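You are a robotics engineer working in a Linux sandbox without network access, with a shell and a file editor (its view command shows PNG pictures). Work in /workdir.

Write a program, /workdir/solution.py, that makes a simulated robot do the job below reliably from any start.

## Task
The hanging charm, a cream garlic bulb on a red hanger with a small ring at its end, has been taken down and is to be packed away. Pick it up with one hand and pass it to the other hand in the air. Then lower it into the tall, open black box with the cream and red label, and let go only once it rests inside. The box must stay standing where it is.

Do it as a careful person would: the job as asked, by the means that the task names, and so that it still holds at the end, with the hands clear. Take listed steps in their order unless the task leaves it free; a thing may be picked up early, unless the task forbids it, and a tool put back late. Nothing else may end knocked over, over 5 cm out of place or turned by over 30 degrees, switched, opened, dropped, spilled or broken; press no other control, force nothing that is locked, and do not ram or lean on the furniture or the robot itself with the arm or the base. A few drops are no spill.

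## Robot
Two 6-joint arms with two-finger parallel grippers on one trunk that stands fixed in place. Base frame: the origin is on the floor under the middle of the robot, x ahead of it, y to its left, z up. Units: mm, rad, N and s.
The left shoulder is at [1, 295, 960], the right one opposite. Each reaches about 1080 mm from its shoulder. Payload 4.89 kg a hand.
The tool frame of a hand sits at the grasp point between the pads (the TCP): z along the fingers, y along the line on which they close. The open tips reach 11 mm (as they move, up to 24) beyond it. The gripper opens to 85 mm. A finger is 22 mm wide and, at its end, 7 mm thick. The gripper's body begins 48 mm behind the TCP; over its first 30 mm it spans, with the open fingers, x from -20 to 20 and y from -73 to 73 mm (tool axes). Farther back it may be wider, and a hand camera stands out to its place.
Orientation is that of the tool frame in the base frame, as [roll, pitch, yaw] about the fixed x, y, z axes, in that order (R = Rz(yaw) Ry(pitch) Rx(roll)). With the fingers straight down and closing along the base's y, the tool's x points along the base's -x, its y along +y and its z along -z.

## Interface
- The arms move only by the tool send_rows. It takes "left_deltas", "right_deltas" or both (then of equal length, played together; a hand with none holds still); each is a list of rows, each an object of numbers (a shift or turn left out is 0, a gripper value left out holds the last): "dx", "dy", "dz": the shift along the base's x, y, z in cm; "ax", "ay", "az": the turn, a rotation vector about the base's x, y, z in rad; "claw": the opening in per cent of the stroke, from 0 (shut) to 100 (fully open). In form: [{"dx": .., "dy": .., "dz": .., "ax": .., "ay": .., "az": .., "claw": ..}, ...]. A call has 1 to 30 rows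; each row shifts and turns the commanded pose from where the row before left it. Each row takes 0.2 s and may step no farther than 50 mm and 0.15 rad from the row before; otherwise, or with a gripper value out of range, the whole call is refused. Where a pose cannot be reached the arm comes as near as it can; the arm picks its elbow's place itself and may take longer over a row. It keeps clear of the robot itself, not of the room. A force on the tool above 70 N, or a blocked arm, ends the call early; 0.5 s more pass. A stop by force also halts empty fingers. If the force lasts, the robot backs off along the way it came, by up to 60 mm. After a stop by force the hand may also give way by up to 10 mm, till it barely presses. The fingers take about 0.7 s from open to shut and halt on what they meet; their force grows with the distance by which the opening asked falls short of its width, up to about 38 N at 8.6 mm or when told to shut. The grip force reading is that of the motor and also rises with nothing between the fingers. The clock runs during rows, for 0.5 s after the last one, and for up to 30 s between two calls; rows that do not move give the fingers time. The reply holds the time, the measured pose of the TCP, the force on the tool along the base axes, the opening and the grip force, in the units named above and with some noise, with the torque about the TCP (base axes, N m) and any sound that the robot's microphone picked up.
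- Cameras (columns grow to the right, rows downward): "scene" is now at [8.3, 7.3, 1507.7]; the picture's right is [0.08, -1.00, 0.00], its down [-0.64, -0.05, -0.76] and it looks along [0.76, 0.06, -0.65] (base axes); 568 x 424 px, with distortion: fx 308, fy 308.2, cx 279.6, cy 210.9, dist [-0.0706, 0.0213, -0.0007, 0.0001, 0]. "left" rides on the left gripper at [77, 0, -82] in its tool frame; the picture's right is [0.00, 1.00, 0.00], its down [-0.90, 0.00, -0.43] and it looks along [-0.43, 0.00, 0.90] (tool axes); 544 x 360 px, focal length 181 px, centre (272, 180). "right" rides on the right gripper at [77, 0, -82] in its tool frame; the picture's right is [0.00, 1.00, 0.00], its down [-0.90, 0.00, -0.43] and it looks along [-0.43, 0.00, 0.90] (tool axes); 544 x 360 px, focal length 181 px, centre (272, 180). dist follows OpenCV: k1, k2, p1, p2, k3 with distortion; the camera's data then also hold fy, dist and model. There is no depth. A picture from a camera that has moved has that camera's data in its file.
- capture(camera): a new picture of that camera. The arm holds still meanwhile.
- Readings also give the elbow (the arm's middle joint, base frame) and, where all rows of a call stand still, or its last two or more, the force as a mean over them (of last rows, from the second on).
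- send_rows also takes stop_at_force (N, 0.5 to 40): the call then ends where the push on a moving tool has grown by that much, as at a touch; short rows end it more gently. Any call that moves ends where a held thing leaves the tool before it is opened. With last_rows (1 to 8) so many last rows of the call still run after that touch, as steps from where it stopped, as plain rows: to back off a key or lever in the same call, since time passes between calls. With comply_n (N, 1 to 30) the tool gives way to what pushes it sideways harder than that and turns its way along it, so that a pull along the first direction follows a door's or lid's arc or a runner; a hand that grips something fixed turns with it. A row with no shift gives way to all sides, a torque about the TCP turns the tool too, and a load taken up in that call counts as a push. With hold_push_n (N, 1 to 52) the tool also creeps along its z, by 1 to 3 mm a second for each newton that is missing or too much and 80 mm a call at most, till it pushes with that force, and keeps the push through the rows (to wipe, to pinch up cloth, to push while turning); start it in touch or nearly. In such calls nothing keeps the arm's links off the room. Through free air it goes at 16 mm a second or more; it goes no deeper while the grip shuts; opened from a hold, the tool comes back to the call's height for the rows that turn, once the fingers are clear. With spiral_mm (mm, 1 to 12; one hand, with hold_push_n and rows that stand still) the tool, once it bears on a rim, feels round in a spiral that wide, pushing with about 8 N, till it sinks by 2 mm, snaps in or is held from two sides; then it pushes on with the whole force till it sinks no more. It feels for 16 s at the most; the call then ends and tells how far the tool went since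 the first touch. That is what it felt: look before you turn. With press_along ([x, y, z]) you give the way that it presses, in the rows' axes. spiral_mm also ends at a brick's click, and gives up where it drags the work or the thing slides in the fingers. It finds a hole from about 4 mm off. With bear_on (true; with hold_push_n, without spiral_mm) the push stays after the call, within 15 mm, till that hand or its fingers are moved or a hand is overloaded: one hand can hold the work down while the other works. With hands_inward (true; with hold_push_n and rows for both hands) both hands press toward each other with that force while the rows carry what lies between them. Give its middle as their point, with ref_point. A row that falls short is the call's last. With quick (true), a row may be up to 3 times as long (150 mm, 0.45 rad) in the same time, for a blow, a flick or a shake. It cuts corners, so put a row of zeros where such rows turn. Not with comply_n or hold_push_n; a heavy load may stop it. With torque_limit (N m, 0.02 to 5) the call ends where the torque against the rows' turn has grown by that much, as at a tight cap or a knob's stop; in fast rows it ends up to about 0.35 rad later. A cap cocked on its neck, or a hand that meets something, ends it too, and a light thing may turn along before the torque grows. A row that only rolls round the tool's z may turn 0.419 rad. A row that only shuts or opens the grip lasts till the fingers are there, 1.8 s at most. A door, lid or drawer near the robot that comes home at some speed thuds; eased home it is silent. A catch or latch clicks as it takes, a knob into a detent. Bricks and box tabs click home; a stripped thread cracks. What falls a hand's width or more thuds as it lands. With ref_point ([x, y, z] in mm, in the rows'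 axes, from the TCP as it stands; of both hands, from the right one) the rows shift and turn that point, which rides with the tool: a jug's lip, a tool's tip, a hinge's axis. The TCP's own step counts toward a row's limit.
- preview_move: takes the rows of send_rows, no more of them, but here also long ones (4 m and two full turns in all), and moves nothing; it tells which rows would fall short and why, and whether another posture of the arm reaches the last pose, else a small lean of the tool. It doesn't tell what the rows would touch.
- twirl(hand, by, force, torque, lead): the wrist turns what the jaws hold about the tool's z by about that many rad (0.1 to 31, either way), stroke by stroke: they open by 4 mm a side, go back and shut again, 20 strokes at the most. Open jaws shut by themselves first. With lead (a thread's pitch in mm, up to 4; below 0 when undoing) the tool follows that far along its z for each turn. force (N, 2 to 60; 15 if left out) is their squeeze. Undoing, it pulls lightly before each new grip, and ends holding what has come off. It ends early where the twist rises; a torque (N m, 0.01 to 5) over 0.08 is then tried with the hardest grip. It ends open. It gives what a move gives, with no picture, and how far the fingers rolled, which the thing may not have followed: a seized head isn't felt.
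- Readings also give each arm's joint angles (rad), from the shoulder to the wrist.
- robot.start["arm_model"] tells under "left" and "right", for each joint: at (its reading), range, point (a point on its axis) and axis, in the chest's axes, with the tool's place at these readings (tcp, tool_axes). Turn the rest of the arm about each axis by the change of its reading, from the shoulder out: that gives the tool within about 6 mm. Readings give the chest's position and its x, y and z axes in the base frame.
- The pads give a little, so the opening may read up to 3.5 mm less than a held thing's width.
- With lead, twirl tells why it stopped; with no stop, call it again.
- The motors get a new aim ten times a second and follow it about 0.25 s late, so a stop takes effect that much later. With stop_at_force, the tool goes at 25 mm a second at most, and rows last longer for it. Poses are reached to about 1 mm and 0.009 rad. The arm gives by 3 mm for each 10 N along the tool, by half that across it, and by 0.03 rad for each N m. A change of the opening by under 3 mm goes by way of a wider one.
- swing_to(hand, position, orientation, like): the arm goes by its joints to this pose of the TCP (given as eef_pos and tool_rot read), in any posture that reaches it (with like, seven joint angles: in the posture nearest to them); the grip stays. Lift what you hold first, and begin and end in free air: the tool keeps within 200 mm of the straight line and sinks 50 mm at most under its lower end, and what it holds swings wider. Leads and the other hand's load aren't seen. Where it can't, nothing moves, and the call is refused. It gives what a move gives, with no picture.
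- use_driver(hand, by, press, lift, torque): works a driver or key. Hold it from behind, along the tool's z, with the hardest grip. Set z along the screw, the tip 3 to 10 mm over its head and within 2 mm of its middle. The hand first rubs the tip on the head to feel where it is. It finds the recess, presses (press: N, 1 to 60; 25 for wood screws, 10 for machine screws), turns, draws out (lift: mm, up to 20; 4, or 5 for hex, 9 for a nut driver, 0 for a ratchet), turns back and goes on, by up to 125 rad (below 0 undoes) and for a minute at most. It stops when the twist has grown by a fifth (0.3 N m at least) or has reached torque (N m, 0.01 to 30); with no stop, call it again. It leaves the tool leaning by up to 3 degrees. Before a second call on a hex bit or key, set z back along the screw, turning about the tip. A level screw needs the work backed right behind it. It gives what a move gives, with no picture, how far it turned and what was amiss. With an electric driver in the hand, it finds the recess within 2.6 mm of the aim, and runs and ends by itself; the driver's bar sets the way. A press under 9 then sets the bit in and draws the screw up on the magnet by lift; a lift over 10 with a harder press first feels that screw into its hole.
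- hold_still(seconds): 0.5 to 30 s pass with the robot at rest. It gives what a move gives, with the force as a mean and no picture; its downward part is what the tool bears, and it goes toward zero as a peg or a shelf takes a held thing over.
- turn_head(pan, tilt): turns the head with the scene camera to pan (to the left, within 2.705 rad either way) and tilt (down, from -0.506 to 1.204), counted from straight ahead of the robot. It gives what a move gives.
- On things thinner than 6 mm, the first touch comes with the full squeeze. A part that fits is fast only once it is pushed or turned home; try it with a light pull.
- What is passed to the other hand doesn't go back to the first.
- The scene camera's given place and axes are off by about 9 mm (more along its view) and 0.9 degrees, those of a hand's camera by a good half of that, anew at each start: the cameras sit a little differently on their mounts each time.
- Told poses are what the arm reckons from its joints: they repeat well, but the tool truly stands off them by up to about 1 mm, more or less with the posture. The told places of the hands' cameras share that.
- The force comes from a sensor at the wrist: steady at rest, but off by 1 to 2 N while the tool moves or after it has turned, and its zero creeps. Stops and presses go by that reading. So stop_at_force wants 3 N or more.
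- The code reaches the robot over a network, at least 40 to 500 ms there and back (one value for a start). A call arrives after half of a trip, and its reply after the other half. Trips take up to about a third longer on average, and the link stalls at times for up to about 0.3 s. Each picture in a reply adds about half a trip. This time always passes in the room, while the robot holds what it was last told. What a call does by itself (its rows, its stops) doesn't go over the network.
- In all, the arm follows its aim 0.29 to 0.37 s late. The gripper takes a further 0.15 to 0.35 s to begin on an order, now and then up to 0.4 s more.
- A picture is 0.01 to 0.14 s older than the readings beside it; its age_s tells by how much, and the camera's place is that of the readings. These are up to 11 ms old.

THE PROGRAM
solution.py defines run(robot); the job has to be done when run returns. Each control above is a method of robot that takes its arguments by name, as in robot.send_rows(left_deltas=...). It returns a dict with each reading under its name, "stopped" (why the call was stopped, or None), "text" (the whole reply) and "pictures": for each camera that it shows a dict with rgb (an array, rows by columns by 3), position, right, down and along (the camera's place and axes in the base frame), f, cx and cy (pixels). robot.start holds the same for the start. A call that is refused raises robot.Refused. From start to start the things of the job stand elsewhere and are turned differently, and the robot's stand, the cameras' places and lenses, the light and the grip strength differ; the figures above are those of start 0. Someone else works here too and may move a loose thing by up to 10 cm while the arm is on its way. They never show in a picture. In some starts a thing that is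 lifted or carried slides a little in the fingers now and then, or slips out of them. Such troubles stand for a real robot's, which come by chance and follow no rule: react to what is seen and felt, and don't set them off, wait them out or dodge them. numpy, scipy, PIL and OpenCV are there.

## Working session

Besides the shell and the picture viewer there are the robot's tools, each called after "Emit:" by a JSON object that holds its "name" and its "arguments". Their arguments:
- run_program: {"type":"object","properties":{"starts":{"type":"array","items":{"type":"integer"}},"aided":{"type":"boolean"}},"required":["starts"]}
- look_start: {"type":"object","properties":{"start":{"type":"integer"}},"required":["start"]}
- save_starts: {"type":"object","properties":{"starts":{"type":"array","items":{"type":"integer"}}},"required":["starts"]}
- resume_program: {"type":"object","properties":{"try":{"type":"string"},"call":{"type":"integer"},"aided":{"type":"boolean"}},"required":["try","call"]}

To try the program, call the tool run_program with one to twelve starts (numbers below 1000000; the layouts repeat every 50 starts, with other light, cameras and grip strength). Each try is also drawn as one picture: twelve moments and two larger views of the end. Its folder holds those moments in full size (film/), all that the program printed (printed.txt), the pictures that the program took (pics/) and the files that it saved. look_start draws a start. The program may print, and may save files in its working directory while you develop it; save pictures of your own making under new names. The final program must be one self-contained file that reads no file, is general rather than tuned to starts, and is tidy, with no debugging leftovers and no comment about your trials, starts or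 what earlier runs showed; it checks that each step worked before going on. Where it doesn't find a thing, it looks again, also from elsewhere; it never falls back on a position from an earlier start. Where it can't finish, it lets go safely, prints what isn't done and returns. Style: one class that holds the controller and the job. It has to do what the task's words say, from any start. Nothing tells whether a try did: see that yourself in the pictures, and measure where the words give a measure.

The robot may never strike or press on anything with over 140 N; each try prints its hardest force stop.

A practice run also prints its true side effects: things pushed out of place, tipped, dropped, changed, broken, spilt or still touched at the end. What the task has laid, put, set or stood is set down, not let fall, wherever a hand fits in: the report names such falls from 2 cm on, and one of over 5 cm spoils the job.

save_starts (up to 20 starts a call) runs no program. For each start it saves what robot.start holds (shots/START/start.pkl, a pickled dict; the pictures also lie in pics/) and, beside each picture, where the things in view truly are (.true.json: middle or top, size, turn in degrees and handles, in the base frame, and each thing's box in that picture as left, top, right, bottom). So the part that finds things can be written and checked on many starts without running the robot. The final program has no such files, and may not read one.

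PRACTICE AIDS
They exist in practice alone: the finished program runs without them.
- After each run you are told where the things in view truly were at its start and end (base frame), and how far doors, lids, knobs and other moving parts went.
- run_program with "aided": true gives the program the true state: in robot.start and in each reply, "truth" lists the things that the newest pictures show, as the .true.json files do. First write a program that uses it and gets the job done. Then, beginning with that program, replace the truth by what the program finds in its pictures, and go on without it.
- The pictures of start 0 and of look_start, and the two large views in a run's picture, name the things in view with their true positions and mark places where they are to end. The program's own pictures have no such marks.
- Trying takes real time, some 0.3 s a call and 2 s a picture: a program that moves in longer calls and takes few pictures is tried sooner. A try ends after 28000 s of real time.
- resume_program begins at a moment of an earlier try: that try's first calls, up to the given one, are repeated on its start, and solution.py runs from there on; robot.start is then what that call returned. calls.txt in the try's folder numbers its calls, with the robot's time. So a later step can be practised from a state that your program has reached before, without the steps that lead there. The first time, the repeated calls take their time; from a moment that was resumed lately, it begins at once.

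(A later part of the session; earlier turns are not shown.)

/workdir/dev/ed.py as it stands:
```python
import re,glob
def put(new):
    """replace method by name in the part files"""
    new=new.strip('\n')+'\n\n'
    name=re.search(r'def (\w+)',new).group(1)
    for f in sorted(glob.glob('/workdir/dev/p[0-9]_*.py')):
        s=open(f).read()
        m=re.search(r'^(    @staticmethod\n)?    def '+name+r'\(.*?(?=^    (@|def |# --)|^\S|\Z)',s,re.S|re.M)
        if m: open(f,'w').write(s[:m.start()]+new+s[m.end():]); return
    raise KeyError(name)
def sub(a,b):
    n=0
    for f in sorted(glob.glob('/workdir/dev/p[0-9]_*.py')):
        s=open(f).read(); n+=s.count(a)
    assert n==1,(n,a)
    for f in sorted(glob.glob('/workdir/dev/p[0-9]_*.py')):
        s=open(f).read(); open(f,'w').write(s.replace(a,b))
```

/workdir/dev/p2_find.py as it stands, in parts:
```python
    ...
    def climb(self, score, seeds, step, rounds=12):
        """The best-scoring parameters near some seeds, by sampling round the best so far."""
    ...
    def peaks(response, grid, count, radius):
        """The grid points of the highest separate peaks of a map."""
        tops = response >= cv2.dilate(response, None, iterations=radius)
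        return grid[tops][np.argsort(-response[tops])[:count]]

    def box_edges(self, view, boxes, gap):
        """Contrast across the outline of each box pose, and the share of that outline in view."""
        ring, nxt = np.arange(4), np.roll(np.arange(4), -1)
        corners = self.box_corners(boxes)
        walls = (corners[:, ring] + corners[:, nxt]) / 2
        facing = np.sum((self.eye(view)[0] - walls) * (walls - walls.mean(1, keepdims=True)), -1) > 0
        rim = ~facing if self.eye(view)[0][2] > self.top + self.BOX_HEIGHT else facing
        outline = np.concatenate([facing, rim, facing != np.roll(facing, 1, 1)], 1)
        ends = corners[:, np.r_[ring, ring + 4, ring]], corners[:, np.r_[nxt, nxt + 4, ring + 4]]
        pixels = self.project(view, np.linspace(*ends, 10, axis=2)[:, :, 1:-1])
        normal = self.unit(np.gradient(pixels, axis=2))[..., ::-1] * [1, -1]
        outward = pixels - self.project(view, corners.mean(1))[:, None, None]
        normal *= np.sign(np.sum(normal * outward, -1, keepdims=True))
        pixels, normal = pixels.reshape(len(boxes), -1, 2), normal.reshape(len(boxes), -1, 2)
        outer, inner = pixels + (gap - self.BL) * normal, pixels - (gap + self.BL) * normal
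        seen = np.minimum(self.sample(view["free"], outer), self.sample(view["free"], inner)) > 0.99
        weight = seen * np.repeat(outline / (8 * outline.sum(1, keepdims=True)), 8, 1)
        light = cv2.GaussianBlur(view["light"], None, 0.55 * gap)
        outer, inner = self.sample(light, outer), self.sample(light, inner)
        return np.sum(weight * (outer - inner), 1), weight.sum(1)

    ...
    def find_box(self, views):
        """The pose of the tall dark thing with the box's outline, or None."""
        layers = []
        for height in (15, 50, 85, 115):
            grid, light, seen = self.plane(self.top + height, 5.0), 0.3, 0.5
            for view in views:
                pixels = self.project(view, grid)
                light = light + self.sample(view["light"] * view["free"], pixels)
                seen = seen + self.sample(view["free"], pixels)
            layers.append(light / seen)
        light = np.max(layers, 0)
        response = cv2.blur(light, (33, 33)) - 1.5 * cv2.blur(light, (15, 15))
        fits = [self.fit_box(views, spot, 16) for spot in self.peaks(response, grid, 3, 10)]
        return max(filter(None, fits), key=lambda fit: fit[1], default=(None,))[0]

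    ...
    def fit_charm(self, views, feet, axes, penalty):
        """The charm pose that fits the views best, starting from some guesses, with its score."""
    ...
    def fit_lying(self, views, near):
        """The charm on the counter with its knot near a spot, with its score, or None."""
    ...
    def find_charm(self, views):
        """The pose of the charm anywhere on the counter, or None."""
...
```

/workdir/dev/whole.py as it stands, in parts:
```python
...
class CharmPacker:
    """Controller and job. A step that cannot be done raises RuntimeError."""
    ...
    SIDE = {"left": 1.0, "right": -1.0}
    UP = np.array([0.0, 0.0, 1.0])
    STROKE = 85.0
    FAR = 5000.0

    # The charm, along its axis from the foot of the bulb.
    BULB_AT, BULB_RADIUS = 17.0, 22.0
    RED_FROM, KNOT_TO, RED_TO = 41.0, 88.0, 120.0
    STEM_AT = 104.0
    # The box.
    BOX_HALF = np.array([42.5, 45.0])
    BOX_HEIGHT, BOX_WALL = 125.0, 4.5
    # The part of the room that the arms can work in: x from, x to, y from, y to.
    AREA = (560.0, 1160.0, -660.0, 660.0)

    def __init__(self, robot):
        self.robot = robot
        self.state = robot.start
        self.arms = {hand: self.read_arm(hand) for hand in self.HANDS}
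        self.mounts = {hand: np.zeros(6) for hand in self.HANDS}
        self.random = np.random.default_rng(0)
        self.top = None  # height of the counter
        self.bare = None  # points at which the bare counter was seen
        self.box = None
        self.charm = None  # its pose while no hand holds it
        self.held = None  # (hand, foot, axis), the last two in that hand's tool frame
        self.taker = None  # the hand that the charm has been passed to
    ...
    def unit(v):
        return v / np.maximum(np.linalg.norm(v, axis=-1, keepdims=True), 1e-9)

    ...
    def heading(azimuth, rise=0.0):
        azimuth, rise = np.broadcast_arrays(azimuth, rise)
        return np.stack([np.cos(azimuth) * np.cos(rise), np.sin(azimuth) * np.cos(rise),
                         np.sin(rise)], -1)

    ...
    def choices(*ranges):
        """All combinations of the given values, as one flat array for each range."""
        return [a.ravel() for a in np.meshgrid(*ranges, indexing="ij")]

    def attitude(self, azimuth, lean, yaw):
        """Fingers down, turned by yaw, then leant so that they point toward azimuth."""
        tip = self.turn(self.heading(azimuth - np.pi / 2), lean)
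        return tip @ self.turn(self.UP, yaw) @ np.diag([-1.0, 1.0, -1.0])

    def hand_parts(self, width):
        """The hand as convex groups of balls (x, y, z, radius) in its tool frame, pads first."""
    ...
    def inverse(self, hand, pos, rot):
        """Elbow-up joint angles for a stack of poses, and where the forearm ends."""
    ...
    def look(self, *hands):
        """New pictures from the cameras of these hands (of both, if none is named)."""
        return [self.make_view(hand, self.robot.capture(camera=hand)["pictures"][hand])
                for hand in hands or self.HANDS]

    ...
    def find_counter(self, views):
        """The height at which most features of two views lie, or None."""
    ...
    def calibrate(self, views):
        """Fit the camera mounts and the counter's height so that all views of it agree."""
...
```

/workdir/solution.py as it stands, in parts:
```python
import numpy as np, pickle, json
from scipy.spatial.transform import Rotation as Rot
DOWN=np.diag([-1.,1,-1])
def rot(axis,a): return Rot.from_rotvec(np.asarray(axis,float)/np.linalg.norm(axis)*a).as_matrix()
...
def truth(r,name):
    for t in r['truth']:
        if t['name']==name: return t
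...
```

```bash
cd /workdir/dev; python3 - <<'E'
from ed import *
sub("outer, inner = pixels + (gap - self.BL) * normal, pixels - (gap + self.BL) * normal","pixels -= 1.2 * normal  # blur eats into a dark shape\n        outer, inner = pixels + gap * normal, pixels - gap * normal")
put('''
    def fit_box(self, views, near):
        """The box pose near a spot that fits the views best, with its score; None if none fits."""
        def contrast(gap):
            return lambda boxes: sum(self.box_edges(view, boxes, gap)[0] for view in views)

        shifts = np.arange(-24, 25, 8.0)
        seeds = np.stack(self.choices(near[0] + shifts, near[1] + shifts, np.arange(0, 1.5, 0.2)), -1)
        box = self.climb(contrast(4.0), seeds, [4, 4, 0.1], 4)[0]
        fits = [self.climb(contrast(1.5), box + [0, 0, yaw], [1.5, 1.5, 0.03], 7)
                for yaw in (0, np.pi / 2)]
        box, score = max(fits, key=lambda fit: fit[1])
        total, seen = np.sum([self.box_edges(view, box[None], 3.0) for view in views], 0)[:, 0]
        self.dbg = total / max(seen, 1e-3), seen  #D
        return (box, score) if seen > 0.6 and total > 0.25 * seen else None
''')
sub("fits = [self.fit_box(views, spot, 16) for spot in self.peaks(response, grid, 3, 10)]",
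    "spots = list(self.peaks(response, grid, 3, 10)) + ([] if self.box is None else [self.box])\n        fits = [self.fit_box(views, spot) for spot in spots]")
sub("    STEM_AT = 104.0\n","    STEM_AT, RING_AT = 104.0, 131.0\n")
sub("    # The box.\n","""    # How it is held: the place beyond the TCP, and the openings that tell of a good grip.
    STEM_DEPTH = 15.0
    BULB_WIDTHS, STEM_WIDTHS = (36.0, 50.0), (3.0, 10.0)
    RELEASE_WIDTH = 20.0
    # The box.
""")
E
cat >> p2_find.py <<'E'
    def track_box(self, views):
        """Bring the box's pose up to date; False if the views do not show it."""
        box = self.find_box(views)
        if box is not None:
            self.box = box
        return box is not None

    def track_held(self, views):
        """Bring the charm's pose in the hand up to date; False if the views do not show it."""
        hand, old_foot, old_axis = self.held
        pos, rot = self.pose(hand)
        grip_at = self.BULB_AT if self.width(hand) > 28 else self.STEM_AT
        grip = old_foot + grip_at * old_axis

        def penalty(foot, axis):
            point = (foot + grip_at * axis - pos) @ rot
            change = np.linalg.norm(point - grip, axis=1) + 60 * np.linalg.norm(axis @ rot - old_axis, axis=1)
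            return (point[:, 1] / 10) ** 2 + 0.03 * np.log1p(change / 5)

        x, z, angle = self.choices(*[np.arange(-24, 25, 6.0)] * 2, np.arange(-1.5, 1.51, 0.1))
        axes = self.turn(np.array([0.0, 1.0, 0.0]), angle) @ old_axis
        feet = grip + np.c_[x, np.zeros_like(x), z] - grip_at * axes
        fit = self.fit_charm(views, feet @ rot.T + pos, axes @ rot.T, penalty)
        if fit is not None:
            self.take(hand, *fit[0])
        return fit is not None

E
cat > p3_move.py <<'E'
    # ------------------------------------------------------------------ clearance

    def hand_balls(self, hand, pos, rot, width):
        """Balls that cover the hand and the end of its arm, for a stack of poses."""
        balls = np.concatenate(self.hand_parts(width))
        centres = np.concatenate([balls[:, :3] @ np.swapaxes(rot, -1, -2) + pos[..., None, :],
                                  self.inverse(hand, pos, rot)[1]], -2)
        return centres, np.r_[balls[:, 3], 55, 50]

    def charm_balls(self, foot, axis):
        along = np.array([20, 52, 66, 80, 95, 105, 115, self.RING_AT])
        return (foot[..., None, :] + along[:, None] * axis[..., None, :],
                np.array([23, 9, 10, 10, 4, 4, 4, 11]))

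    def above_counter(self, centres, radii):
        return np.min(centres[..., 2] - radii, -1) - self.top

    def off_box(self, centres, radii, hollow=False):
        """The gap between balls and the box: to its walls if hollow, else to all of it."""
        if self.box is None:
            return np.full(centres.shape[:-2], self.FAR)
        out = np.abs(self.in_box_axes(centres)) - self.BOX_HALF
        flat = np.linalg.norm(np.maximum(out, 0), axis=-1) + np.minimum(out.max(-1), 0)
        if hollow:
            flat = np.maximum(flat, -flat - self.BOX_WALL)
        high = centres[..., 2] - self.top - self.BOX_HEIGHT
        gap = np.hypot(np.maximum(flat, 0), np.maximum(high, 0)) + np.minimum(np.maximum(flat, high), 0)
        return np.min(gap - radii, -1)

    def in_box_axes(self, points):
        return (points[..., :2] - self.box[:2]) @ self.turn(self.UP, self.box[2])[:2, :2]

    @staticmethod
    def apart(one, two):
        """The gap between two sets of balls."""
        gaps = np.linalg.norm(one[0][..., :, None, :] - two[0][..., None, :, :], axis=-1)
        return np.min(gaps - one[1][:, None] - two[1], (-2, -1))

    # ------------------------------------------------------------------ moving

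    def leg(self, hand, start, goal, share):
        """Poses at these shares of a straight way, rolling the way round that the wrist allows."""
        (from_pos, from_rot), (to_pos, to_rot) = start, goal
        swing = np.cross(from_rot[:, 2], to_rot[:, 2])
        swung = self.turn(self.unit(swing), share * np.arctan2(
            np.linalg.norm(swing), from_rot[:, 2] @ to_rot[:, 2])) @ from_rot
        rest = swung[-1].T @ to_rot
        roll = np.arctan2(rest[1, 0], rest[0, 0])
        pos = from_pos + share[:, None] * (to_pos - from_pos)
        rot = swung @ self.turn(self.UP, share * roll)
        if np.abs(np.diff(self.inverse(hand, pos, rot)[0][:, 5])).max() > np.pi:
            rot = swung @ self.turn(self.UP, share * (roll - np.copysign(2 * np.pi, roll)))
        return pos, rot

    def way_margins(self, paths, widths):
        """What a pair of paths keeps in hand along the way; all is well above zero."""
        balls = {hand: self.hand_balls(hand, *paths[hand], widths[hand]) for hand in self.HANDS}
        margins = [self.apart(*balls.values()) - 25]
        for hand in self.HANDS:
            margins += [100 * (self.slack(hand, *paths[hand]) + 0.03),
                        self.above_counter(*balls[hand]) - 50, self.off_box(*balls[hand]) - 25]
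        if self.held:
            hand, foot, axis = self.held
            pos, rot = paths[hand]
            charm = self.charm_balls(pos + rot @ foot, rot @ axis)
            margins += [self.above_counter(*charm) - 40, self.off_box(*charm) - 20,
                        self.apart(charm, balls[self.OTHER[hand]]) - 20]
        return np.array(margins)

    def travel(self, goals, widths=None):
        """Take hands to their goals through free air, by a detour if the straight way is not clear."""
        widths = widths or {}
        widest = {hand: max(self.width(hand), widths.get(hand, 0)) for hand in self.HANDS}
        share = np.linspace(0, 1, 49)
        hump = np.sin(np.pi / 2 * np.minimum(4 * np.minimum(share, 1 - share), 1))[:, None]
        detours = [(0, 0, 0), (0, 0, 40), (-50, 0, 0), (-50, 0, 80), (-60, 80, 30),
                   (-120, 0, 140), (-140, 140, 80)]
        for picks in sorted(product(range(len(detours)), repeat=len(goals)), key=sum):
            paths = {hand: self.leg(hand, self.pose(hand), self.pose(hand), share) for hand in self.HANDS}
            for (hand, goal), pick in zip(goals.items(), picks):
                pos, rot = self.leg(hand, self.pose(hand), goal,
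                                    np.clip(1.4 * share - 0.2, 0, 1) if any(picks) else share)
                paths[hand] = pos + hump * detours[pick] * [1, self.SIDE[hand], 1], rot
            margins = self.way_margins(paths, widest)
            if np.all(margins.min(1) > np.minimum(margins[:, [0, -1]].min(1), 0) - 3):
                if any(picks): print("detour", picks)  #D
                if self.play({hand: paths[hand] for hand in goals}, 28 if self.held else 44, widths):
                    raise RuntimeError(f"a move was stopped: {self.state['stopped']}")
                return
        raise RuntimeError("no clear way for the hands")

    def slide(self, hand, pos, rot, stride, touch=None):
        """Move one hand in a straight line; True if it was stopped, as by a touch of that force."""
        path = self.leg(hand, self.pose(hand), (pos, rot), np.linspace(0, 1, 9))
        return self.play({hand: path}, stride, {}, touch)

    def play(self, paths, stride, widths, touch=None):
        """Send paths as rows of at most stride mm, and let the arms settle; True if stopped."""
        turns = {hand: Rotation.from_matrix(rot) for hand, (_, rot) in paths.items()}
        lengths = np.max([np.maximum(np.linalg.norm(np.diff(pos, axis=0), axis=1),
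                                     320 * (turns[hand][1:] * turns[hand][:-1].inv()).magnitude())
                          for hand, (pos, _) in paths.items()], 0)
        marks = np.r_[0, np.cumsum(lengths + 1e-6)]
        ramp = [] if touch else [0.25, 0.6]
        steps = ramp + [1.0] * max(int(np.ceil(marks[-1] / stride - 2 * sum(ramp))), 1) + ramp[::-1]
        stations = np.minimum(np.r_[0, np.cumsum(steps)] / sum(steps), 1) * marks[-1]
        rows = {}
        for hand, (pos, _) in paths.items():
            places = np.stack([np.interp(stations, marks, column) for column in pos.T], -1)
            rots = Slerp(marks, turns[hand])(stations)
            deltas = np.c_[np.diff(places, axis=0) / 10, (rots[1:] * rots[:-1].inv()).as_rotvec()]
            rows[hand] = [dict(zip(("dx", "dy", "dz", "ax", "ay", "az"), row)) for row in deltas.tolist()]
            rows[hand] += [{}, {}]
            if hand in widths:
                rows[hand][0]["claw"] = 100 * widths[hand] / self.STROKE
        options = {"stop_at_force": touch} if touch else {}
        for k in range(0, len(steps) + 1, 30):
            self.state = self.robot.send_rows(
                **{hand + "_deltas": part[k:k + 30] for hand, part in rows.items()}, **options)
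            self.check_grip()
            if self.state["stopped"]:
                return True
        return False

    def set_fingers(self, hand, width):
        rows = [{"claw": 100 * min(width / self.STROKE, 1)}, {}, {}]
        self.state = self.robot.send_rows(**{hand + "_deltas": rows})

    def take(self, hand, foot, axis):
        """Note that this hand holds the charm, which now has this pose."""
        pos, rot = self.pose(hand)
        self.held, self.charm = (hand, (foot - pos) @ rot, axis @ rot), None

    def held_charm(self):
        hand, foot, axis = self.held
        pos, rot = self.pose(hand)
        return pos + rot @ foot, rot @ axis

    def check_grip(self):
        if self.held and self.width(self.held[0]) < self.STEM_WIDTHS[0] - 0.5:
            self.held = None
            raise RuntimeError("the charm slipped out of the fingers")

E
cat > p4_plan.py <<'E'
    # ------------------------------------------------------------------ planning

    def strain(self, hand, pos, rot):
        """A cost that grows as poses near the edge of what the arm can do; infinite beyond it."""
        slack = self.slack(hand, pos, rot)
        return np.where(slack > 0, (np.maximum(0.45 - slack, 0) / 0.25) ** 2, np.inf)

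    def effort(self, hand, pos, rot):
        """How far the joints have to turn from where they are."""
        now = self.inverse(hand, *self.pose(hand))[0]
        return np.linalg.norm(self.inverse(hand, pos, rot)[0] - now, axis=-1)

    def frame_along(self, axis, roll):
        """Frames with x along an axis and, before they are rolled about it, z downward."""
        side = self.unit(np.cross(axis, self.UP + [1e-3, 0, 0]))
        return self.turn(axis, roll) @ np.stack([axis, side, np.cross(axis, side)], -1)

    def stem_grip(self, foot, axis, roll, slant=0.52, depth=STEM_DEPTH):
        """Tool poses with the pads on the stem, the fingers slanting toward the bulb."""
        rot = self.frame_along(axis, roll) @ self.turn(np.array([0.0, -1.0, 0.0]), slant)
        return foot + self.STEM_AT * axis - np.asarray(depth)[..., None] * rot[..., 2], rot

    def plan_bulb_grip(self, hand):
        """The best way for a hand to take the lying charm by its bulb: cost, pose and opening."""
        foot, axis = self.charm
        skew, roll, pitch, depth = self.choices(
            np.arange(-0.6, 0.61, 0.15), np.arange(-0.45, 0.46, 0.075), np.arange(0, 1.0, 0.12), [10, 13, 16])
        rot = (self.turn(self.UP, skew) @ self.frame_along(self.unit(axis * [1, 1, 0]), roll)
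               @ self.turn(np.array([0.0, 1.0, 0.0]), pitch))
        pos = foot + self.BULB_AT * axis - depth[:, None] * rot[..., 2]
        cost = (skew / 0.25) ** 2 + (roll / 0.3) ** 2 + ((pitch - 0.55) / 0.4) ** 2 + (depth - 10) / 5
        return self.best_pick(hand, pos, rot, cost, 2 * self.BULB_RADIUS, 64.0, 3.0)

    def best_pick(self, hand, pos, rot, cost, shut, opening, floor):
        """Of some grips on the lying charm, the cheapest that can be reached and is clear."""
        hover = self.hover(pos, rot)
        cost = cost + np.maximum(self.strain(hand, pos, rot), self.strain(hand, hover, rot))
        best = np.inf, None, opening
        for k in np.argsort(cost):
            if cost[k] >= best[0]:
                break
            balls = self.hand_balls(hand, np.linspace(pos[k], hover[k], 3), np.array([rot[k]] * 3), opening)
            low = min(self.above_counter(*balls)[0],
                      self.above_counter(*self.hand_balls(hand, pos[k], rot[k], shut)))
            gap = self.off_box(*balls).min()
            total = cost[k] + max(25 - gap, 0) / 8
            if low > floor and gap > 6 and total < best[0]:
                best = total, (pos[k], rot[k]), opening
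        return best

    def hover(self, pos, rot):
        """Where a hand waits before it goes down to a grip on the counter."""
        return pos - 55 * rot[..., 2] + 25 * self.UP

    def plan_pass(self):
        """The giver's pose for the pass, and the taker's roll about the charm."""
        giver, foot, axis = self.held
        taker = self.OTHER[giver]
        start = self.pose(giver)[0]
        x, y, z = self.choices(np.arange(700, 1001, 40.0), np.arange(-280, 281, 40.0), [110, 150, 190])
        spots = np.c_[x, y, self.top + z]
        to_box = np.linalg.norm(spots[:, :2] - self.box[:2], axis=1)
        spot_cost = (z / 60 + (np.linalg.norm((spots - start)[:, :2], axis=1) + 0.5 * to_box) / 150
                     + (np.maximum(160 - self.inland(spots), 0) / 35) ** 2
                     + (np.maximum(200 - to_box, 0) / 50) ** 2)
        spot, azimuth, rise, roll = self.choices(
            np.argsort(spot_cost)[:60], -self.SIDE[giver] * np.arange(0.8, 2.4, 0.25),
            np.arange(0, 0.8, 0.25), np.arange(-1.2, 1.21, 0.3))
        axes = self.heading(azimuth, rise)
        feet = spots[spot] - self.BULB_AT * axes
        side = self.unit(np.cross(self.UP, axis))
        rot = self.frame_along(axes, roll) @ np.array([axis, side, np.cross(axis, side)])
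        pos = feet - rot @ foot
        cost = spot_cost[spot] + self.strain(giver, pos, rot) + self.effort(giver, pos, rot)
        give, roll = self.choices(np.argsort(cost)[:5000], np.arange(-1.5, 1.51, 0.25))
        grip_pos, grip_rot = self.stem_grip(feet[give], axes[give], roll)
        cost = cost[give] + 2 * self.strain(taker, grip_pos, grip_rot) + 2 * grip_rot[:, 2, 2]
        for k in np.argsort(cost)[:min(3000, np.isfinite(cost).sum())]:
            pose = pos[give[k]], rot[give[k]]
            charm = self.charm_balls(feet[give[k]], axes[give[k]])
            if self.off_box(*charm) > 30 and self.pass_is_clear(pose, (grip_pos[k], grip_rot[k]), 30):
                return pose, roll[k]
        raise RuntimeError("no pose was found in which to pass the charm")

    def pass_is_clear(self, give, grip, margin):
        """Whether both hands are clear of the room and of each other, in the pass and drawn back."""
        giver, balls = self.held[0], []
        for hand, (pos, rot), width in ((giver, give, 70), (self.OTHER[giver], grip, 40)):
            way = pos - np.array([[0], [60]]) * rot[:, 2], np.array([rot, rot])
            centres, radii = self.hand_balls(hand, *way, width)
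            gap = min(self.off_box(centres, radii).min(), self.above_counter(centres, radii).min() - 25)
            if gap < margin or self.slack(hand, *way).min() < 0:
                return False
            balls.append((centres[0], radii))
        return self.apart(*balls) > 0.7 * margin

    def inland(self, points):
        """How far points are from the edge of the counter, as far as it was seen."""
        edges = ConvexHull(self.bare[:, :2]).equations
        return 25 - np.max(points[:, :2] @ edges[:, :2].T + edges[:, 2], 1)

    def plan_stow(self, near=None):
        """The tool pose that stands the held charm on the box's floor with most room to spare."""
        hand, foot, axis = self.held
        side = self.unit(np.cross(self.UP, axis))
        upright = np.array([np.cross(side, axis), side, axis])
        opening = self.width(hand) + self.RELEASE

        def poses(x):
            tilt = Rotation.from_rotvec(x[:, :3] * [1, 1, 0]).as_matrix()
            rot = tilt @ self.turn(self.UP, x[:, 2]) @ upright
            axes = tilt[..., 2]
            rest = np.hypot(self.BULB_AT * axes[:, 2], self.BULB_RADIUS * np.hypot(*axes[:, :2].T))
            feet = np.c_[self.box[:2] + x[:, 3:], self.top + self.BOX_WALL + rest] - self.BULB_AT * axes
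            return feet - rot @ foot, rot, feet, axes

        def gaps(pos, rot, feet, axes):
            hand_gap = self.off_box(*self.hand_balls(hand, pos - 2 * self.UP, rot, opening), hollow=True)
            return np.minimum(hand_gap, self.off_box(*self.charm_balls(feet, axes), hollow=True) + 1)

        def score(x):
            pos, rot, feet, axes = poses(x)
            slack = np.minimum(self.slack(hand, pos, rot), self.slack(hand, pos + self.ENTRY * self.UP, rot))
            turn = 0.3 * self.effort(hand, pos, rot) if near is None else 4 * self.effort(hand, near, rot)
            return (np.minimum(gaps(pos, rot, feet, axes), 11) - turn
                    - (np.maximum(0.25 - slack, 0) / 0.1) ** 2 - 20 * (slack < 0))

        seeds = self.random.uniform(-1, 1, (2500, 5)) * [0.35, 0.35, np.pi, 10, 10]
        best = poses(self.climb(score, seeds, [0.06, 0.06, 0.1, 3, 3])[0][None])
        pos, rot = best[0][0], best[1][0]
        print("stow plan", gaps(*best), np.degrees(np.arccos([best[3][0, 2], -rot[2, 2]])), self.inverse(hand, pos + self.ENTRY * self.UP, rot)[0])  #D
        reached = min(self.slack(hand, pos, rot), self.slack(hand, pos + self.ENTRY * self.UP, rot)) > 0
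        return (pos, rot) if reached and gaps(*best)[0] > 2 else None

    def plan_view(self, hand, target, sight, other):
        """A pose from which a hand's camera sees a point along a line, clear of the other hand."""
        azimuth, rise, distance, roll = self.choices(
            np.arange(-2.4, 2.41, 0.2), [-0.3, -0.5, -0.7, -1.0, -1.3], [250, 300], np.arange(0, 6.2, 0.4))
        line = self.heading(azimuth, rise)
        rot = self.frame_along(line, roll) @ self.turn(np.array([0.0, 1.0, 0.0]), np.pi / 2 + 0.15)
        pos = target - distance[:, None] * line - rot @ [77, 0, -82]
        cost = (self.strain(hand, pos, rot) + 0.5 * self.effort(hand, pos, rot) + distance / 100
                - 6 * np.abs(line @ sight))
        other = self.hand_balls(self.OTHER[hand], *other, self.STROKE)
        for k in np.argsort(cost)[:np.isfinite(cost).sum()]:
            balls = self.hand_balls(hand, pos[k], rot[k], self.STROKE)
            if self.above_counter(*balls) > 110 and self.off_box(*balls) > 60 and self.apart(balls, other).min() > 40:
                return pos[k], rot[k]
        return self.lookout(hand, 0)

    def lookout(self, hand, k):
        """One of the poses from which a hand's camera overlooks the counter."""
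        x, y, z, azimuth, lean, yaw = self.LOOKOUTS[k]
        side = self.SIDE[hand]
        height = self.pose(hand)[0][2].clip(1250, 1280) if self.top is None else self.top + z
        return np.array([x, side * y, height]), self.attitude(side * azimuth, lean, side * yaw)

E
cat > p5_job.py <<'E'
    # ------------------------------------------------------------------ the job

    def overlook(self, k):
        self.travel({hand: self.lookout(hand, k) for hand in self.HANDS},
                    dict.fromkeys(self.HANDS, self.STROKE))
        return self.look()

    def survey(self):
        """Measure the counter and the cameras, and look for the box and the charm."""
        views = self.overlook(0)
        self.top = self.find_counter(views)
        views += self.overlook(2) + self.overlook(1)
        self.calibrate(views)
        self.track_box(views)
        self.charm = self.find_charm(views)

    def search(self):
        """Look from one place after another until the box and the charm are found."""
        views = []
        for k in range(len(self.LOOKOUTS)):
            views += self.overlook(k)
            if self.track_box(views):
                self.charm = self.find_charm(views)
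                if self.charm:
                    return
        raise RuntimeError("the charm was not found")

    def pick(self):
        """Take the charm off the counter, looking again until the fingers are around it."""
        hand = min(self.HANDS, key=lambda h: self.plan_bulb_grip(h)[0])
        for _ in range(4):
            _, grip, opening = self.plan_bulb_grip(hand)
            if grip is None:
                raise RuntimeError("the charm lies where no grip reaches it")
            self.travel({hand: (self.hover(*grip), grip[1])}, {hand: opening})
            views = self.look()
            self.track_box(views)
            if self.follow_lying(views) < 8:
                break
        _, grip, opening = self.plan_bulb_grip(hand)
        touched = self.slide(hand, *grip, 5, touch=8)
        if touched or self.follow_lying(self.look(hand)) > 6:
            self.slide(hand, self.hover(*grip), grip[1], 15)
            raise RuntimeError("the fingers did not get around the charm")
        self.set_fingers(hand, 0)
        if not self.BULB_WIDTHS[0] < self.width(hand) < self.BULB_WIDTHS[1]:
            self.charm = None
            self.set_fingers(hand, opening)
            self.slide(hand, self.hover(*grip), grip[1], 15)
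            raise RuntimeError("the fingers missed the charm")
        self.take(hand, *self.charm)
        self.slide(hand, self.hover(*grip), grip[1], 15)
        self.track_held(self.look(hand))

    def follow_lying(self, views):
        """Bring the lying charm's pose up to date, and tell how far it is from where it was."""
        foot, axis = self.charm
        fit = self.fit_lying(views, foot + 66 * axis)
        self.charm = fit[0] if fit else self.find_charm(views)
        if self.charm is None:
            return np.inf
        return max(np.linalg.norm(self.charm[0] - foot + s * (self.charm[1] - axis))
                   for s in (self.BULB_AT, self.STEM_AT))

    def pass_over(self):
        """The free hand takes the stem in the air; only then does the other let go of the bulb."""
        giver = self.held[0]
        taker = self.OTHER[giver]
        (pos, rot), roll = self.plan_pass()
        grip = self.stem_grip(pos + rot @ self.held[1], rot @ self.held[2], roll)
        self.travel({giver: (pos, rot), taker: (grip[0] - 60 * grip[1][:, 2], grip[1])}, {taker: 40})
        for _ in range(4):
            if not self.track_held(self.look()):
                raise RuntimeError("the charm was not seen in the hand")
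            grip = self.stem_grip(*self.held_charm(), roll)
            if np.linalg.norm(grip[0] - self.pose(taker)[0]) < 2:
                break
            self.slide(taker, *grip, 5, touch=6)
        self.set_fingers(taker, 0)
        self.check_grip()
        if not self.STEM_WIDTHS[0] < self.width(taker) < self.STEM_WIDTHS[1]:
            self.set_fingers(taker, 40)
            self.slide(taker, grip[0] - 60 * grip[1][:, 2], grip[1], 15)
            raise RuntimeError("the second hand did not get the stem")
        self.take(taker, *self.held_charm())
        self.taker = taker
        self.set_fingers(giver, 70)
        self.slide(giver, pos - 60 * rot[:, 2], rot, 15)

    def stow(self):
        """Lower the charm until the box's floor bears it, let go and draw the hand out."""
        hand = self.held[0]
        watcher = self.OTHER[hand]
        pos, rot = self.plan_stow()
        above = pos + self.ENTRY * self.UP
        target = np.r_[self.box[:2], self.top + self.BOX_HEIGHT + 40]
        watch = self.plan_view(watcher, target, rot[:, 1], (np.linspace(pos, above, 3), np.array([rot] * 3)))
        self.travel({hand: (above, rot), watcher: watch}, {watcher: self.STROKE})
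        for _ in range(4):
            views = self.look()
            self.track_box(views)
            self.track_held(views)
            pos, rot = self.plan_stow(self.pose(hand)[0])
            shift = np.linalg.norm(pos + self.ENTRY * self.UP - self.pose(hand)[0])
            self.travel({hand: (pos + self.ENTRY * self.UP, rot)})
            if shift < 8:
                break
        touched = self.slide(hand, pos + 10 * self.UP, rot, 5, touch=4)
        touched = touched or self.slide(hand, pos - 8 * self.UP, rot, 1, touch=3)
        print("touch", touched, self.pose(hand)[0] - pos)  #D
        self.track_box(self.look())
        self.held = None
        self.set_fingers(hand, self.width(hand) + self.RELEASE)
        out = self.pose(hand)[0] - 30 * rot[:, 2]
        self.slide(hand, out, rot, 5)
        self.slide(hand, out + 70 * self.UP, rot, 20)
        self.set_fingers(hand, self.STROKE)
        self.look()
        return True

    def run(self):
        self.survey()
        for _ in range(8):
            try:
                if not self.held:
                    if self.charm is None or self.box is None:
                        self.search()
                    self.pick()
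                if self.taker is None:
                    self.pass_over()
                if self.stow():
                    return
            except RuntimeError as trouble:
                print(trouble)
                if self.taker and not self.held:
                    self.search()
                    return


def run(robot):
    CharmPacker(robot).run()
E
python3 - <<'E'
from ed import *
sub("from scipy.spatial.transform import Rotation\n","from scipy.spatial import ConvexHull\nfrom scipy.spatial.transform import Rotation, Slerp\n")
sub("    RELEASE_WIDTH = 20.0\n","    RELEASE = 13.0  # by how much the fingers open inside the box\n")
sub("    BOX_HEIGHT, BOX_WALL = 125.0, 4.5\n","    BOX_HEIGHT, BOX_WALL = 125.0, 4.5\n    ENTRY = 148.0  # how far above its place in the box the charm is lined up\n")
sub("    AREA = (560.0, 1160.0, -660.0, 660.0)\n","""    AREA = (560.0, 1160.0, -660.0, 660.0)
    # Left-hand poses that overlook it: x, y, height over the counter, azimuth, lean, yaw.
    LOOKOUTS = ((720, 170, 340, 0.0, 0.18, 0.0), (780, 260, 250, -1.05, 0.6, 1.2),
                (800, 150, 240, -0.18, 0.8, 2.45), (760, 420, 300, 0.0, 0.35, 0.0),
                (900, 200, 260, -0.3, 0.9, 1.3))
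""")
sub("""        return np.min(centres[..., 2] - radii, -1) - self.top""","""        return np.min(centres[..., 2] - radii, -1) - (self.top or 0)""")
E
cat > dbg.py <<'E'


import pickle, time
np.set_printoptions(precision=2, suppress=True, linewidth=200)
_log = open("log.txt", "w")
_print = print
def print(*a):
    _print(*a, file=_log, flush=True)
class Link:
    def __init__(s, r): s.r, s.start, s.Refused, s.truth = r, r.start, r.Refused, {}
    def __getattr__(s, n):
        def f(**k):
            r = getattr(s.r, n)(**k); s.__dict__["n"] = s.__dict__.get("n", 0) + 1
            if n == "capture":
                for t in r.get("truth", []): s.truth[t["name"]] = t
            else:
                ex = [l for l in r["text"].split("\n") if not l.startswith(("time", "left_", "right_", "chest", "head", "left joints", "right joints"))]
                print(f"  #{s.n} {n} t={r['time']} L{r['left_eef_pos']} w{r['left_width']} F{r['left_wrist_force']} R{r['right_eef_pos']} w{r['right_width']} F{r['right_wrist_force']}", *ex)
            return r
        return f
def run(robot):
    link = Link(robot); c = CharmPacker(link); saved = []; fits = []; S = []
    def ce(p):
        t = link.truth.get("garlic charm")
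        if p is None: return ("NONE", t and t["centre"])
        m = p[0] + 71 * p[1]; tilt = np.degrees(np.arccos(p[1][2]))
        return (m.round(1), "az", round(np.degrees(np.arctan2(p[1][1], p[1][0]))), "tilt", round(tilt)) + (("ERR", (m - t["centre"]).round(1), round(tilt - t["tilt"], 1)) if t else ())
    def be():
        t = link.truth.get("recipe box")
        return (c.box,) + (("ERR", (c.box[:2] - t["centre"][:2]).round(1), round((np.degrees(c.box[2]) - t["yaw"] + 45) % 180 - 45, 1)) if t and c.box is not None else ())
    def wrap(name, before=None, after=None):
        if not hasattr(c, name): return
        f = getattr(c, name)
        def g(*a, **k):
            if before: before(*a)
            try: r = f(*a, **k)
            except RuntimeError as e:
                if not getattr(e, "seen", 0): e.seen = 1; S.append(f"!{str(e)[:60]}@{c.state['time']:.0f}"); print("RAISE", name, e)
                raise
            if after: after(r)
            return r
        setattr(c, name, g)
    def pop():
        x = list(fits); fits.clear(); return x
    def save(vs):
        saved.append(1)
        pickle.dump(dict(views=[{k: (v[k].astype(np.uint8) if k == "rgb" else v[k]) for k in ("hand", "rgb", "f", "centre", "place", "axes", "hands")} for v in vs], truth=dict(link.truth), state={k: v for k, v in c.state.items() if k != "pictures"},
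                         vars={k: v for k, v in c.__dict__.items() if k not in ("robot", "state") and not callable(v)}), open(f"look{len(saved):02d}.pkl", "wb"))
        print("look", len(saved))
    wrap("look", lambda *a: link.truth.clear(), save)
    for n in ("fit_box", "fit_charm"): wrap(n, None, lambda r: fits.append(np.array(c.dbg)))
    wrap("calibrate", None, lambda r: print("top", round(c.top, 1), len(c.bare), c.mounts))
    wrap("track_box", None, lambda r: print("BOX", r, *be(), *pop()))
    wrap("find_charm", None, lambda r: print("FIND", *ce(r), *pop()))
    wrap("find_in_box", None, lambda r: print("INBOX", *ce(r), *pop()))
    wrap("follow_lying", None, lambda r: print("LYING", round(r, 1), *ce(c.charm), *pop()))
    wrap("track_held", None, lambda r: print("HELD", r, *ce(c.held_charm()), *pop(), "in hand", c.held[1] + c.held[2] * (17 if c.width(c.held[0]) > 28 else 104), c.held[2]))
    for n in ("survey", "search", "pick", "pass_over", "stow", "lay_down", "draw_near", "give_up", "withdraw"):
        wrap(n, lambda *a, n=n: (print("==", n), S.append(n)))
    if "HOOK" in globals(): HOOK(c, link)
    try: c.run()
    finally: _print(" ".join(S))
E
cat > build.sh <<'E'
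#!/bin/bash
cd /workdir/dev
if [ "$1" = final ]; then cat p[0-9]_*.py | grep -v '#D$' > ../solution.py; else cat p[0-9]_*.py dbg.py $1 > ../solution.py; fi
python3 -m py_compile ../solution.py && wc -l ../solution.py
E
chmod +x build.sh; ./build.sh
```

```text
1020 ../solution.py
```

Emit:
{"name": "run_program", "arguments": {"starts": [0,14], "aided": true}}

```text
start 0: the program ran to its end; ended at 89 s after 44 calls; force stops 0; side effects: none; picture: runs/006_start0/film.png
truly, at the start (base frame, mm): garlic charm middle [880.0, 96.0, 955.0], turned -167.0 degrees; recipe box middle [858.0, -59.0, 1002.0], turned 17.0 degrees
truly, at the end (base frame, mm): garlic charm middle [868.0, -60.0, 1014.0], turned 154.0 degrees; recipe box middle [858.0, -59.0, 1002.0], turned 17.0 degrees; potato masher middle [1090.0, -120.0, 970.0], turned -86.0 degrees; kitchen scale tare button middle [1084.0, 225.0, 959.0], slid to -0.0 (shut 0.0, open 2.0); utensil drawer middle [943.0, 57.0, 772.0], slid to 0.0 (shut 0.0, open 360.0); kitchen scale middle [1170.0, 280.0, 949.0], turned -90.0 degrees; tuna chunk middle [1217.0, -192.0, 957.0], turned 126.0 degrees; tuna chunk middle [1209.0, -217.0, 957.0], turned -162.0 degrees; garlic clove middle [1250.0, 41.0, 951.0], turned -180.0 degrees; garlic ramekin middle [1250.0, 20.0, 958.0], turned -90.0 degrees
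truly, parts that move: utensil drawer slides from 0 (shut) to 360 (open) mm: 0 at the start, 0 to 0 on the way, 0 at the end; kitchen scale tare button slides from 0 (shut) to 2 (open) mm: -0 at the start, -0 to -0 on the way, -0 at the end
survey pick pass_over stow

start 14: the program ran to its end; ended at 100 s after 48 calls; force stops 0; side effects: none; picture: runs/006_start14/film.png
truly, at the start (base frame, mm): garlic charm middle [930.0, 46.0, 955.0], turned -167.0 degrees; recipe box middle [855.0, -293.0, 1002.0], turned -59.0 degrees
truly, at the end (base frame, mm): garlic charm middle [869.0, -285.0, 1014.0], turned 168.0 degrees; recipe box middle [858.0, -293.0, 1002.0], turned -58.0 degrees; potato masher middle [1140.0, -170.0, 970.0], turned -86.0 degrees; tuna chunk middle [1259.0, -267.0, 957.0], turned -162.0 degrees; utensil drawer middle [993.0, 7.0, 772.0], slid to 0.0 (shut 0.0, open 360.0)
truly, parts that move: kitchen scale tare button slides from 0 (shut) to 2 (open) mm: -0 at the start, -0 to -0 on the way, -0 at the end; utensil drawer slides from 0 (shut) to 360 (open) mm: 0 at the start, 0 to 0 on the way, 0 at the end; cutlery drawer slides from 0 (shut) to 360 (open) mm: 0 at the start, 0 to 0 on the way, 0 at the end
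survey pick pass_over stow
```

```bash
cd /workdir; grep -v '^  #\|^look' runs/006_start0/log.txt | cut -c1-200; grep -v '^look' runs/006_start14/log.txt | cut -c1-220
```

```text
== survey
top 940.6 813 {'left': array([-6.47,  0.19,  7.99, -0.01,  0.  , -0.  ]), 'right': array([ 1.1 ,  5.37,  1.67,  0.  , -0.  , -0.01])}
BOX True [857.28 -59.76   0.29] ERR [-0.7 -0.8] -0.4 [0.39 5.58] [0.07 3.31] [0.11 0.81]
FIND [879.6  96.  954.9] az -86 tilt 96 ERR [-0.4 -0.  -0.1] 0.5 [0.24 0.93 5.44 4.83] [-0.09  0.91  1.    0.48] [-0.08  0.57  1.    0.32]
== pick
BOX True [857.16 -62.14   0.28] ERR [-0.8 -3.1] -1.1 [0.3  1.42] [0.13 1.  ] [0.11 1.23] [0.3  1.42]
LYING 2.9 [880.1  96.1 957. ] az -86 tilt 95 ERR [0.1 0.1 2. ] -0.7 [0.34 1.13 1.5  1.68]
LYING 1.1 [880.7  96.3 956.9] az -86 tilt 95 ERR [0.7 0.3 1.9] -1.2 [0.46 0.67 1.   0.9 ]
HELD True [ 877.3  124.9 1013.2] az -85 tilt 82 ERR [ 0.3 -2.1 -9.8] -15.1 [0.47 0.52 1.   0.75] in hand [-12.42   1.31  33.19] [ 0.9  -0.01  0.44]
== pass_over
HELD True [ 862.5  110.  1075.1] az -90 tilt 86 ERR [-0.5  0.   2.1] -4.3 [0.44 0.45 2.   1.43] in hand [-1.79  0.77 14.1 ] [0.81 0.01 0.59]
HELD True [ 862.8  111.2 1074.5] az -88 tilt 88 ERR [-0.2  1.2  1.5] -1.7 [0.42 0.4  2.   1.34] in hand [-1.6   1.68 11.69] [ 0.78 -0.01  0.63]
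HELD True [ 863.   111.4 1073.9] az -88 tilt 89 ERR [0.  1.4 0.9] -1.4 [0.4  0.4  2.   1.33] in hand [-2.06  1.66 11.79] [ 0.78 -0.02  0.63]
== stow
stow plan [2.89] [21.6  38.89] [ 0.35  0.72  0.7   2.01  1.93 -2.72]
detour (1, 0)
BOX True [858.46 -56.84   0.27] ERR [0.5 2.2] -1.3 [0.34 1.06] [0.09 0.62] [0.14 1.04] [0.34 1.06]
HELD True [ 866.2  -72.4 1160.8] az -11 tilt 23 ERR [-0.8  0.6 -1.2] 0.2 [0.37 0.69 1.37 1.14] in hand [ 1.18  0.84 17.03] [ 0.88  0.03 -0.47]
stow plan [2.22] [21.76 40.45] [ 0.36  0.72  0.72  2.05  1.94 -2.72]
touch True [-0.54  0.04 -1.02]
BOX True [856.97 -59.91   0.29] ERR [-1.  -0.9] -0.2 [0.06 0.96] [0.33 1.06] [0.09 0.75] [0.33 1.06]
== survey
  #1 send_rows t=4.2 L[720.0, 169.5, 1255.1] w85.3 F[-1.0, 0.1, -0.6] R[719.9, -170.4, 1255.6] w85.3 F[-0.2, -0.3, -0.4]
  #4 send_rows t=10.9 L[800.9, 151.2, 1190.2] w85.3 F[-2.1, -0.1, 4.7] R[800.5, -149.1, 1190.4] w85.3 F[-0.4, -7.4, 1.9]
  #7 send_rows t=15.5 L[778.9, 259.1, 1199.2] w85.3 F[-2.0, -1.1, 3.2] R[779.8, -260.1, 1199.9] w85.3 F[0.5, -5.0, 0.2]
top 941.4 980 {'left': array([ 0.44,  1.69, -8.04, -0.  ,  0.  ,  0.01]), 'right': array([-6.73, -3.21, -3.1 ,  0.  ,  0.  , -0.01])}
BOX True [ 854.81 -293.67    2.1 ] ERR [-0.2 -0.7] -0.5 [0.4 3.9] [0.05 4.04] [0.04 4.02]
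FIND [930.8  47.1 955.6] az -86 tilt 96 ERR [0.8 1.1 0.6] -0.0 [0.28 0.68 6.   4.46] [-0.12  0.22  4.    0.14] [-0.06  0.16  4.91  0.25]
== pick
  #10 send_rows t=23.1 L[919.6, 137.1, 1039.7] w64.4 F[-2.4, 0.7, 5.4] R[780.0, -260.3, 1199.8] w85.3 F[-0.2, -5.3, 0.8]
BOX True [ 853.3  -294.36    2.11] ERR [-1.7 -1.4] -0.3 [0.32 1.  ] [0.11 1.14] [0.03 1.06] [0.32 1.  ]
LYING 1.9 [930.4  47.3 957.2] az -86 tilt 95 ERR [0.4 1.3 2.2] -0.5 [0.36 0.85 2.   1.9 ]
  #13 send_rows t=29.1 L[925.8, 106.6, 971.5] w64.4 F[0.0, 0.3, -0.2] R[780.0, -260.4, 1199.8] w85.3 F[-0.4, -4.8, 0.8]
LYING 2.7 [930.   48.2 959.1] az -86 tilt 94 ERR [0.  2.2 4.1] -1.7 [0.52 0.74 1.   1.  ]
  #15 send_rows t=31.7 L[925.7, 106.8, 971.6] w43.5 F[0.8, -0.6, 2.5] R[779.9, -260.4, 1199.9] w85.3 F[0.0, -4.7, 1.1]
  #16 send_rows t=34.6 L[920.8, 137.0, 1039.8] w43.5 F[0.2, -0.4, -1.4] R[780.0, -260.3, 1199.8] w85.3 F[0.0, -5.3, 0.9]
HELD True [ 926.7   75.5 1013.1] az -87 tilt 81 ERR [ 1.7 -1.5 -8.9] -14.6 [0.51 0.45 1.   0.76] in hand [-12.64   0.11  33.55] [ 0.9  -0.    0.43]
== pass_over
  #18 send_rows t=42.3 L[926.3, 125.2, 1077.6] w43.5 F[0.6, -0.6, -1.7] R[889.8, -46.5, 1124.9] w40.0 F[0.0, 3.1, -1.4]
  #19 send_rows t=45.0 L[928.3, 123.6, 1085.2] w43.5 F[0.3, 0.0, -2.3] R[912.2, -3.7, 1109.7] w40.0 F[0.1, 4.6, -1.9]
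HELD True [ 936.3   66.3 1062.7] az -83 tilt 103 ERR [-0.7 -0.7  2.7] -1.3 [0.48 0.39 2.   1.42] in hand [-0.11  1.4  11.83] [ 0.77 -0.02  0.64]
  #22 send_rows t=50.6 L[928.2, 123.5, 1085.2] w43.5 F[0.5, -0.2, -2.3] R[934.4, 23.6, 1064.9] w40.0 F[-0.5, -0.5, 0.2]
HELD True [ 935.    69.2 1067.3] az -86 tilt 99 ERR [-1.   2.2  7.3] -5.4 [0.44 0.23 2.   1.17] in hand [-3.42  0.31  9.6 ] [ 0.82 -0.01  0.57]
  #25 send_rows t=54.1 L[928.2, 123.5, 1085.2] w43.5 F[0.0, -0.5, -1.8] R[932.2, 26.9, 1072.1] w40.0 F[-0.4, 0.1, -0.1]
HELD True [ 935.9   69.3 1065.2] az -85 tilt 100 ERR [-0.1  2.3  5.2] -3.5 [0.44 0.28 2.   1.27] in hand [-3.31  0.32 10.12] [ 0.8  -0.01  0.6 ]
  #28 send_rows t=57.0 L[928.2, 123.5, 1085.2] w43.5 F[0.3, -0.2, -1.7] R[932.7, 26.8, 1069.4] w40.0 F[0.3, -0.3, 0.1]
HELD True [ 934.7   68.7 1067.8] az -86 tilt 97 ERR [-1.3  1.7  7.8] -6.8 [0.44 0.29 2.   1.25] in hand [-3.5   0.64 10.46] [ 0.83 -0.01  0.55]
  #31 send_rows t=60.2 L[928.1, 123.5, 1085.2] w43.5 F[-0.2, -0.2, -1.5] R[931.7, 27.2, 1074.1] w40.0 F[0.1, 0.1, 0.2]
  #32 send_rows t=62.2 L[928.8, 123.6, 1085.9] w43.5 F[2.8, -1.3, -0.3] R[931.0, 27.4, 1073.5] w6.7 F[-2.7, -0.2, 0.1]
  #33 send_rows t=64.1 L[927.9, 123.5, 1085.5] w70.8 F[0.4, -0.2, -0.6] R[931.8, 27.1, 1073.7] w6.7 F[-0.1, 0.0, 0.0]
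  #34 send_rows t=66.8 L[913.5, 147.9, 1136.5] w70.8 F[0.3, -0.1, -2.0] R[931.8, 27.1, 1073.7] w6.7 F[-0.2, 0.2, 0.2]
== stow
stow plan [2.63] [20.52 39.71] [ 0.1   0.54  1.01  2.13  1.97 -2.57]
detour (1, 0)
  #35 send_rows t=72.8 L[825.6, -135.6, 1159.7] w85.3 F[0.2, -0.6, 0.8] R[867.1, -295.5, 1204.4] w6.7 F[0.0, 3.4, -1.0]
BOX True [ 856.14 -289.1     2.1 ] ERR [1.1 3.9] -0.7 [0.36 1.09] [0.11 2.  ] [0.05 1.5 ] [0.36 1.09]
HELD True [ 870.6 -294.7 1161.5] az -45 tilt 13 ERR [-5.4  4.3 -0.5] -6.9 [0.38 0.77 1.31 1.17] in hand [ 0.64 -0.72 14.6 ] [ 0.79  0.02 -0.61]
stow plan [4.17] [16.3  36.59] [ 0.1   0.56  0.93  2.03  1.94 -2.56]
  #38 send_rows t=76.9 L[825.7, -135.5, 1159.6] w85.3 F[0.5, -0.9, 0.4] R[868.9, -288.6, 1206.1] w6.7 F[0.1, 3.4, -1.2]
  #39 send_rows t=83.8 L[825.6, -135.5, 1159.6] w85.3 F[0.6, -1.4, 0.7] R[869.9, -288.9, 1068.8] w6.7 F[0.4, -0.5, 0.1]
  #40 send_rows t=87.8 L[825.6, -135.5, 1159.7] w85.3 F[0.8, -1.0, 0.9] R[868.6, -288.0, 1056.5] w6.7 F[-0.7, 0.9, 0.3] stopped in row 16 (right hand): the force on the tool changed by as much as was asked; the commanded
touch True [-0.84  1.18 -1.69]
BOX True [ 858.24 -291.77    0.54] ERR [2.2 2.2] 89.8 [0.33 0.91] [0.07 1.  ] [0.24 0.38] [0.33 0.91]
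  #43 send_rows t=91.0 L[825.6, -135.5, 1159.7] w85.3 F[0.7, -1.0, 1.0] R[869.6, -289.3, 1056.5] w20.0 F[-0.4, -0.2, -0.6]
  #44 send_rows t=94.0 L[825.6, -135.6, 1159.6] w85.3 F[1.5, -1.1, 0.9] R[854.3, -279.6, 1080.3] w20.0 F[0.1, -0.2, -0.9]
  #45 send_rows t=96.5 L[825.6, -135.6, 1159.6] w85.3 F[1.0, -1.3, 0.5] R[854.1, -279.6, 1150.6] w20.0 F[-0.2, 0.0, -0.4]
  #46 send_rows t=99.2 L[825.6, -135.5, 1159.7] w85.3 F[0.8, -1.6, 0.8] R[854.0, -280.0, 1150.6] w84.7 F[-0.3, 0.2, -0.5]
```

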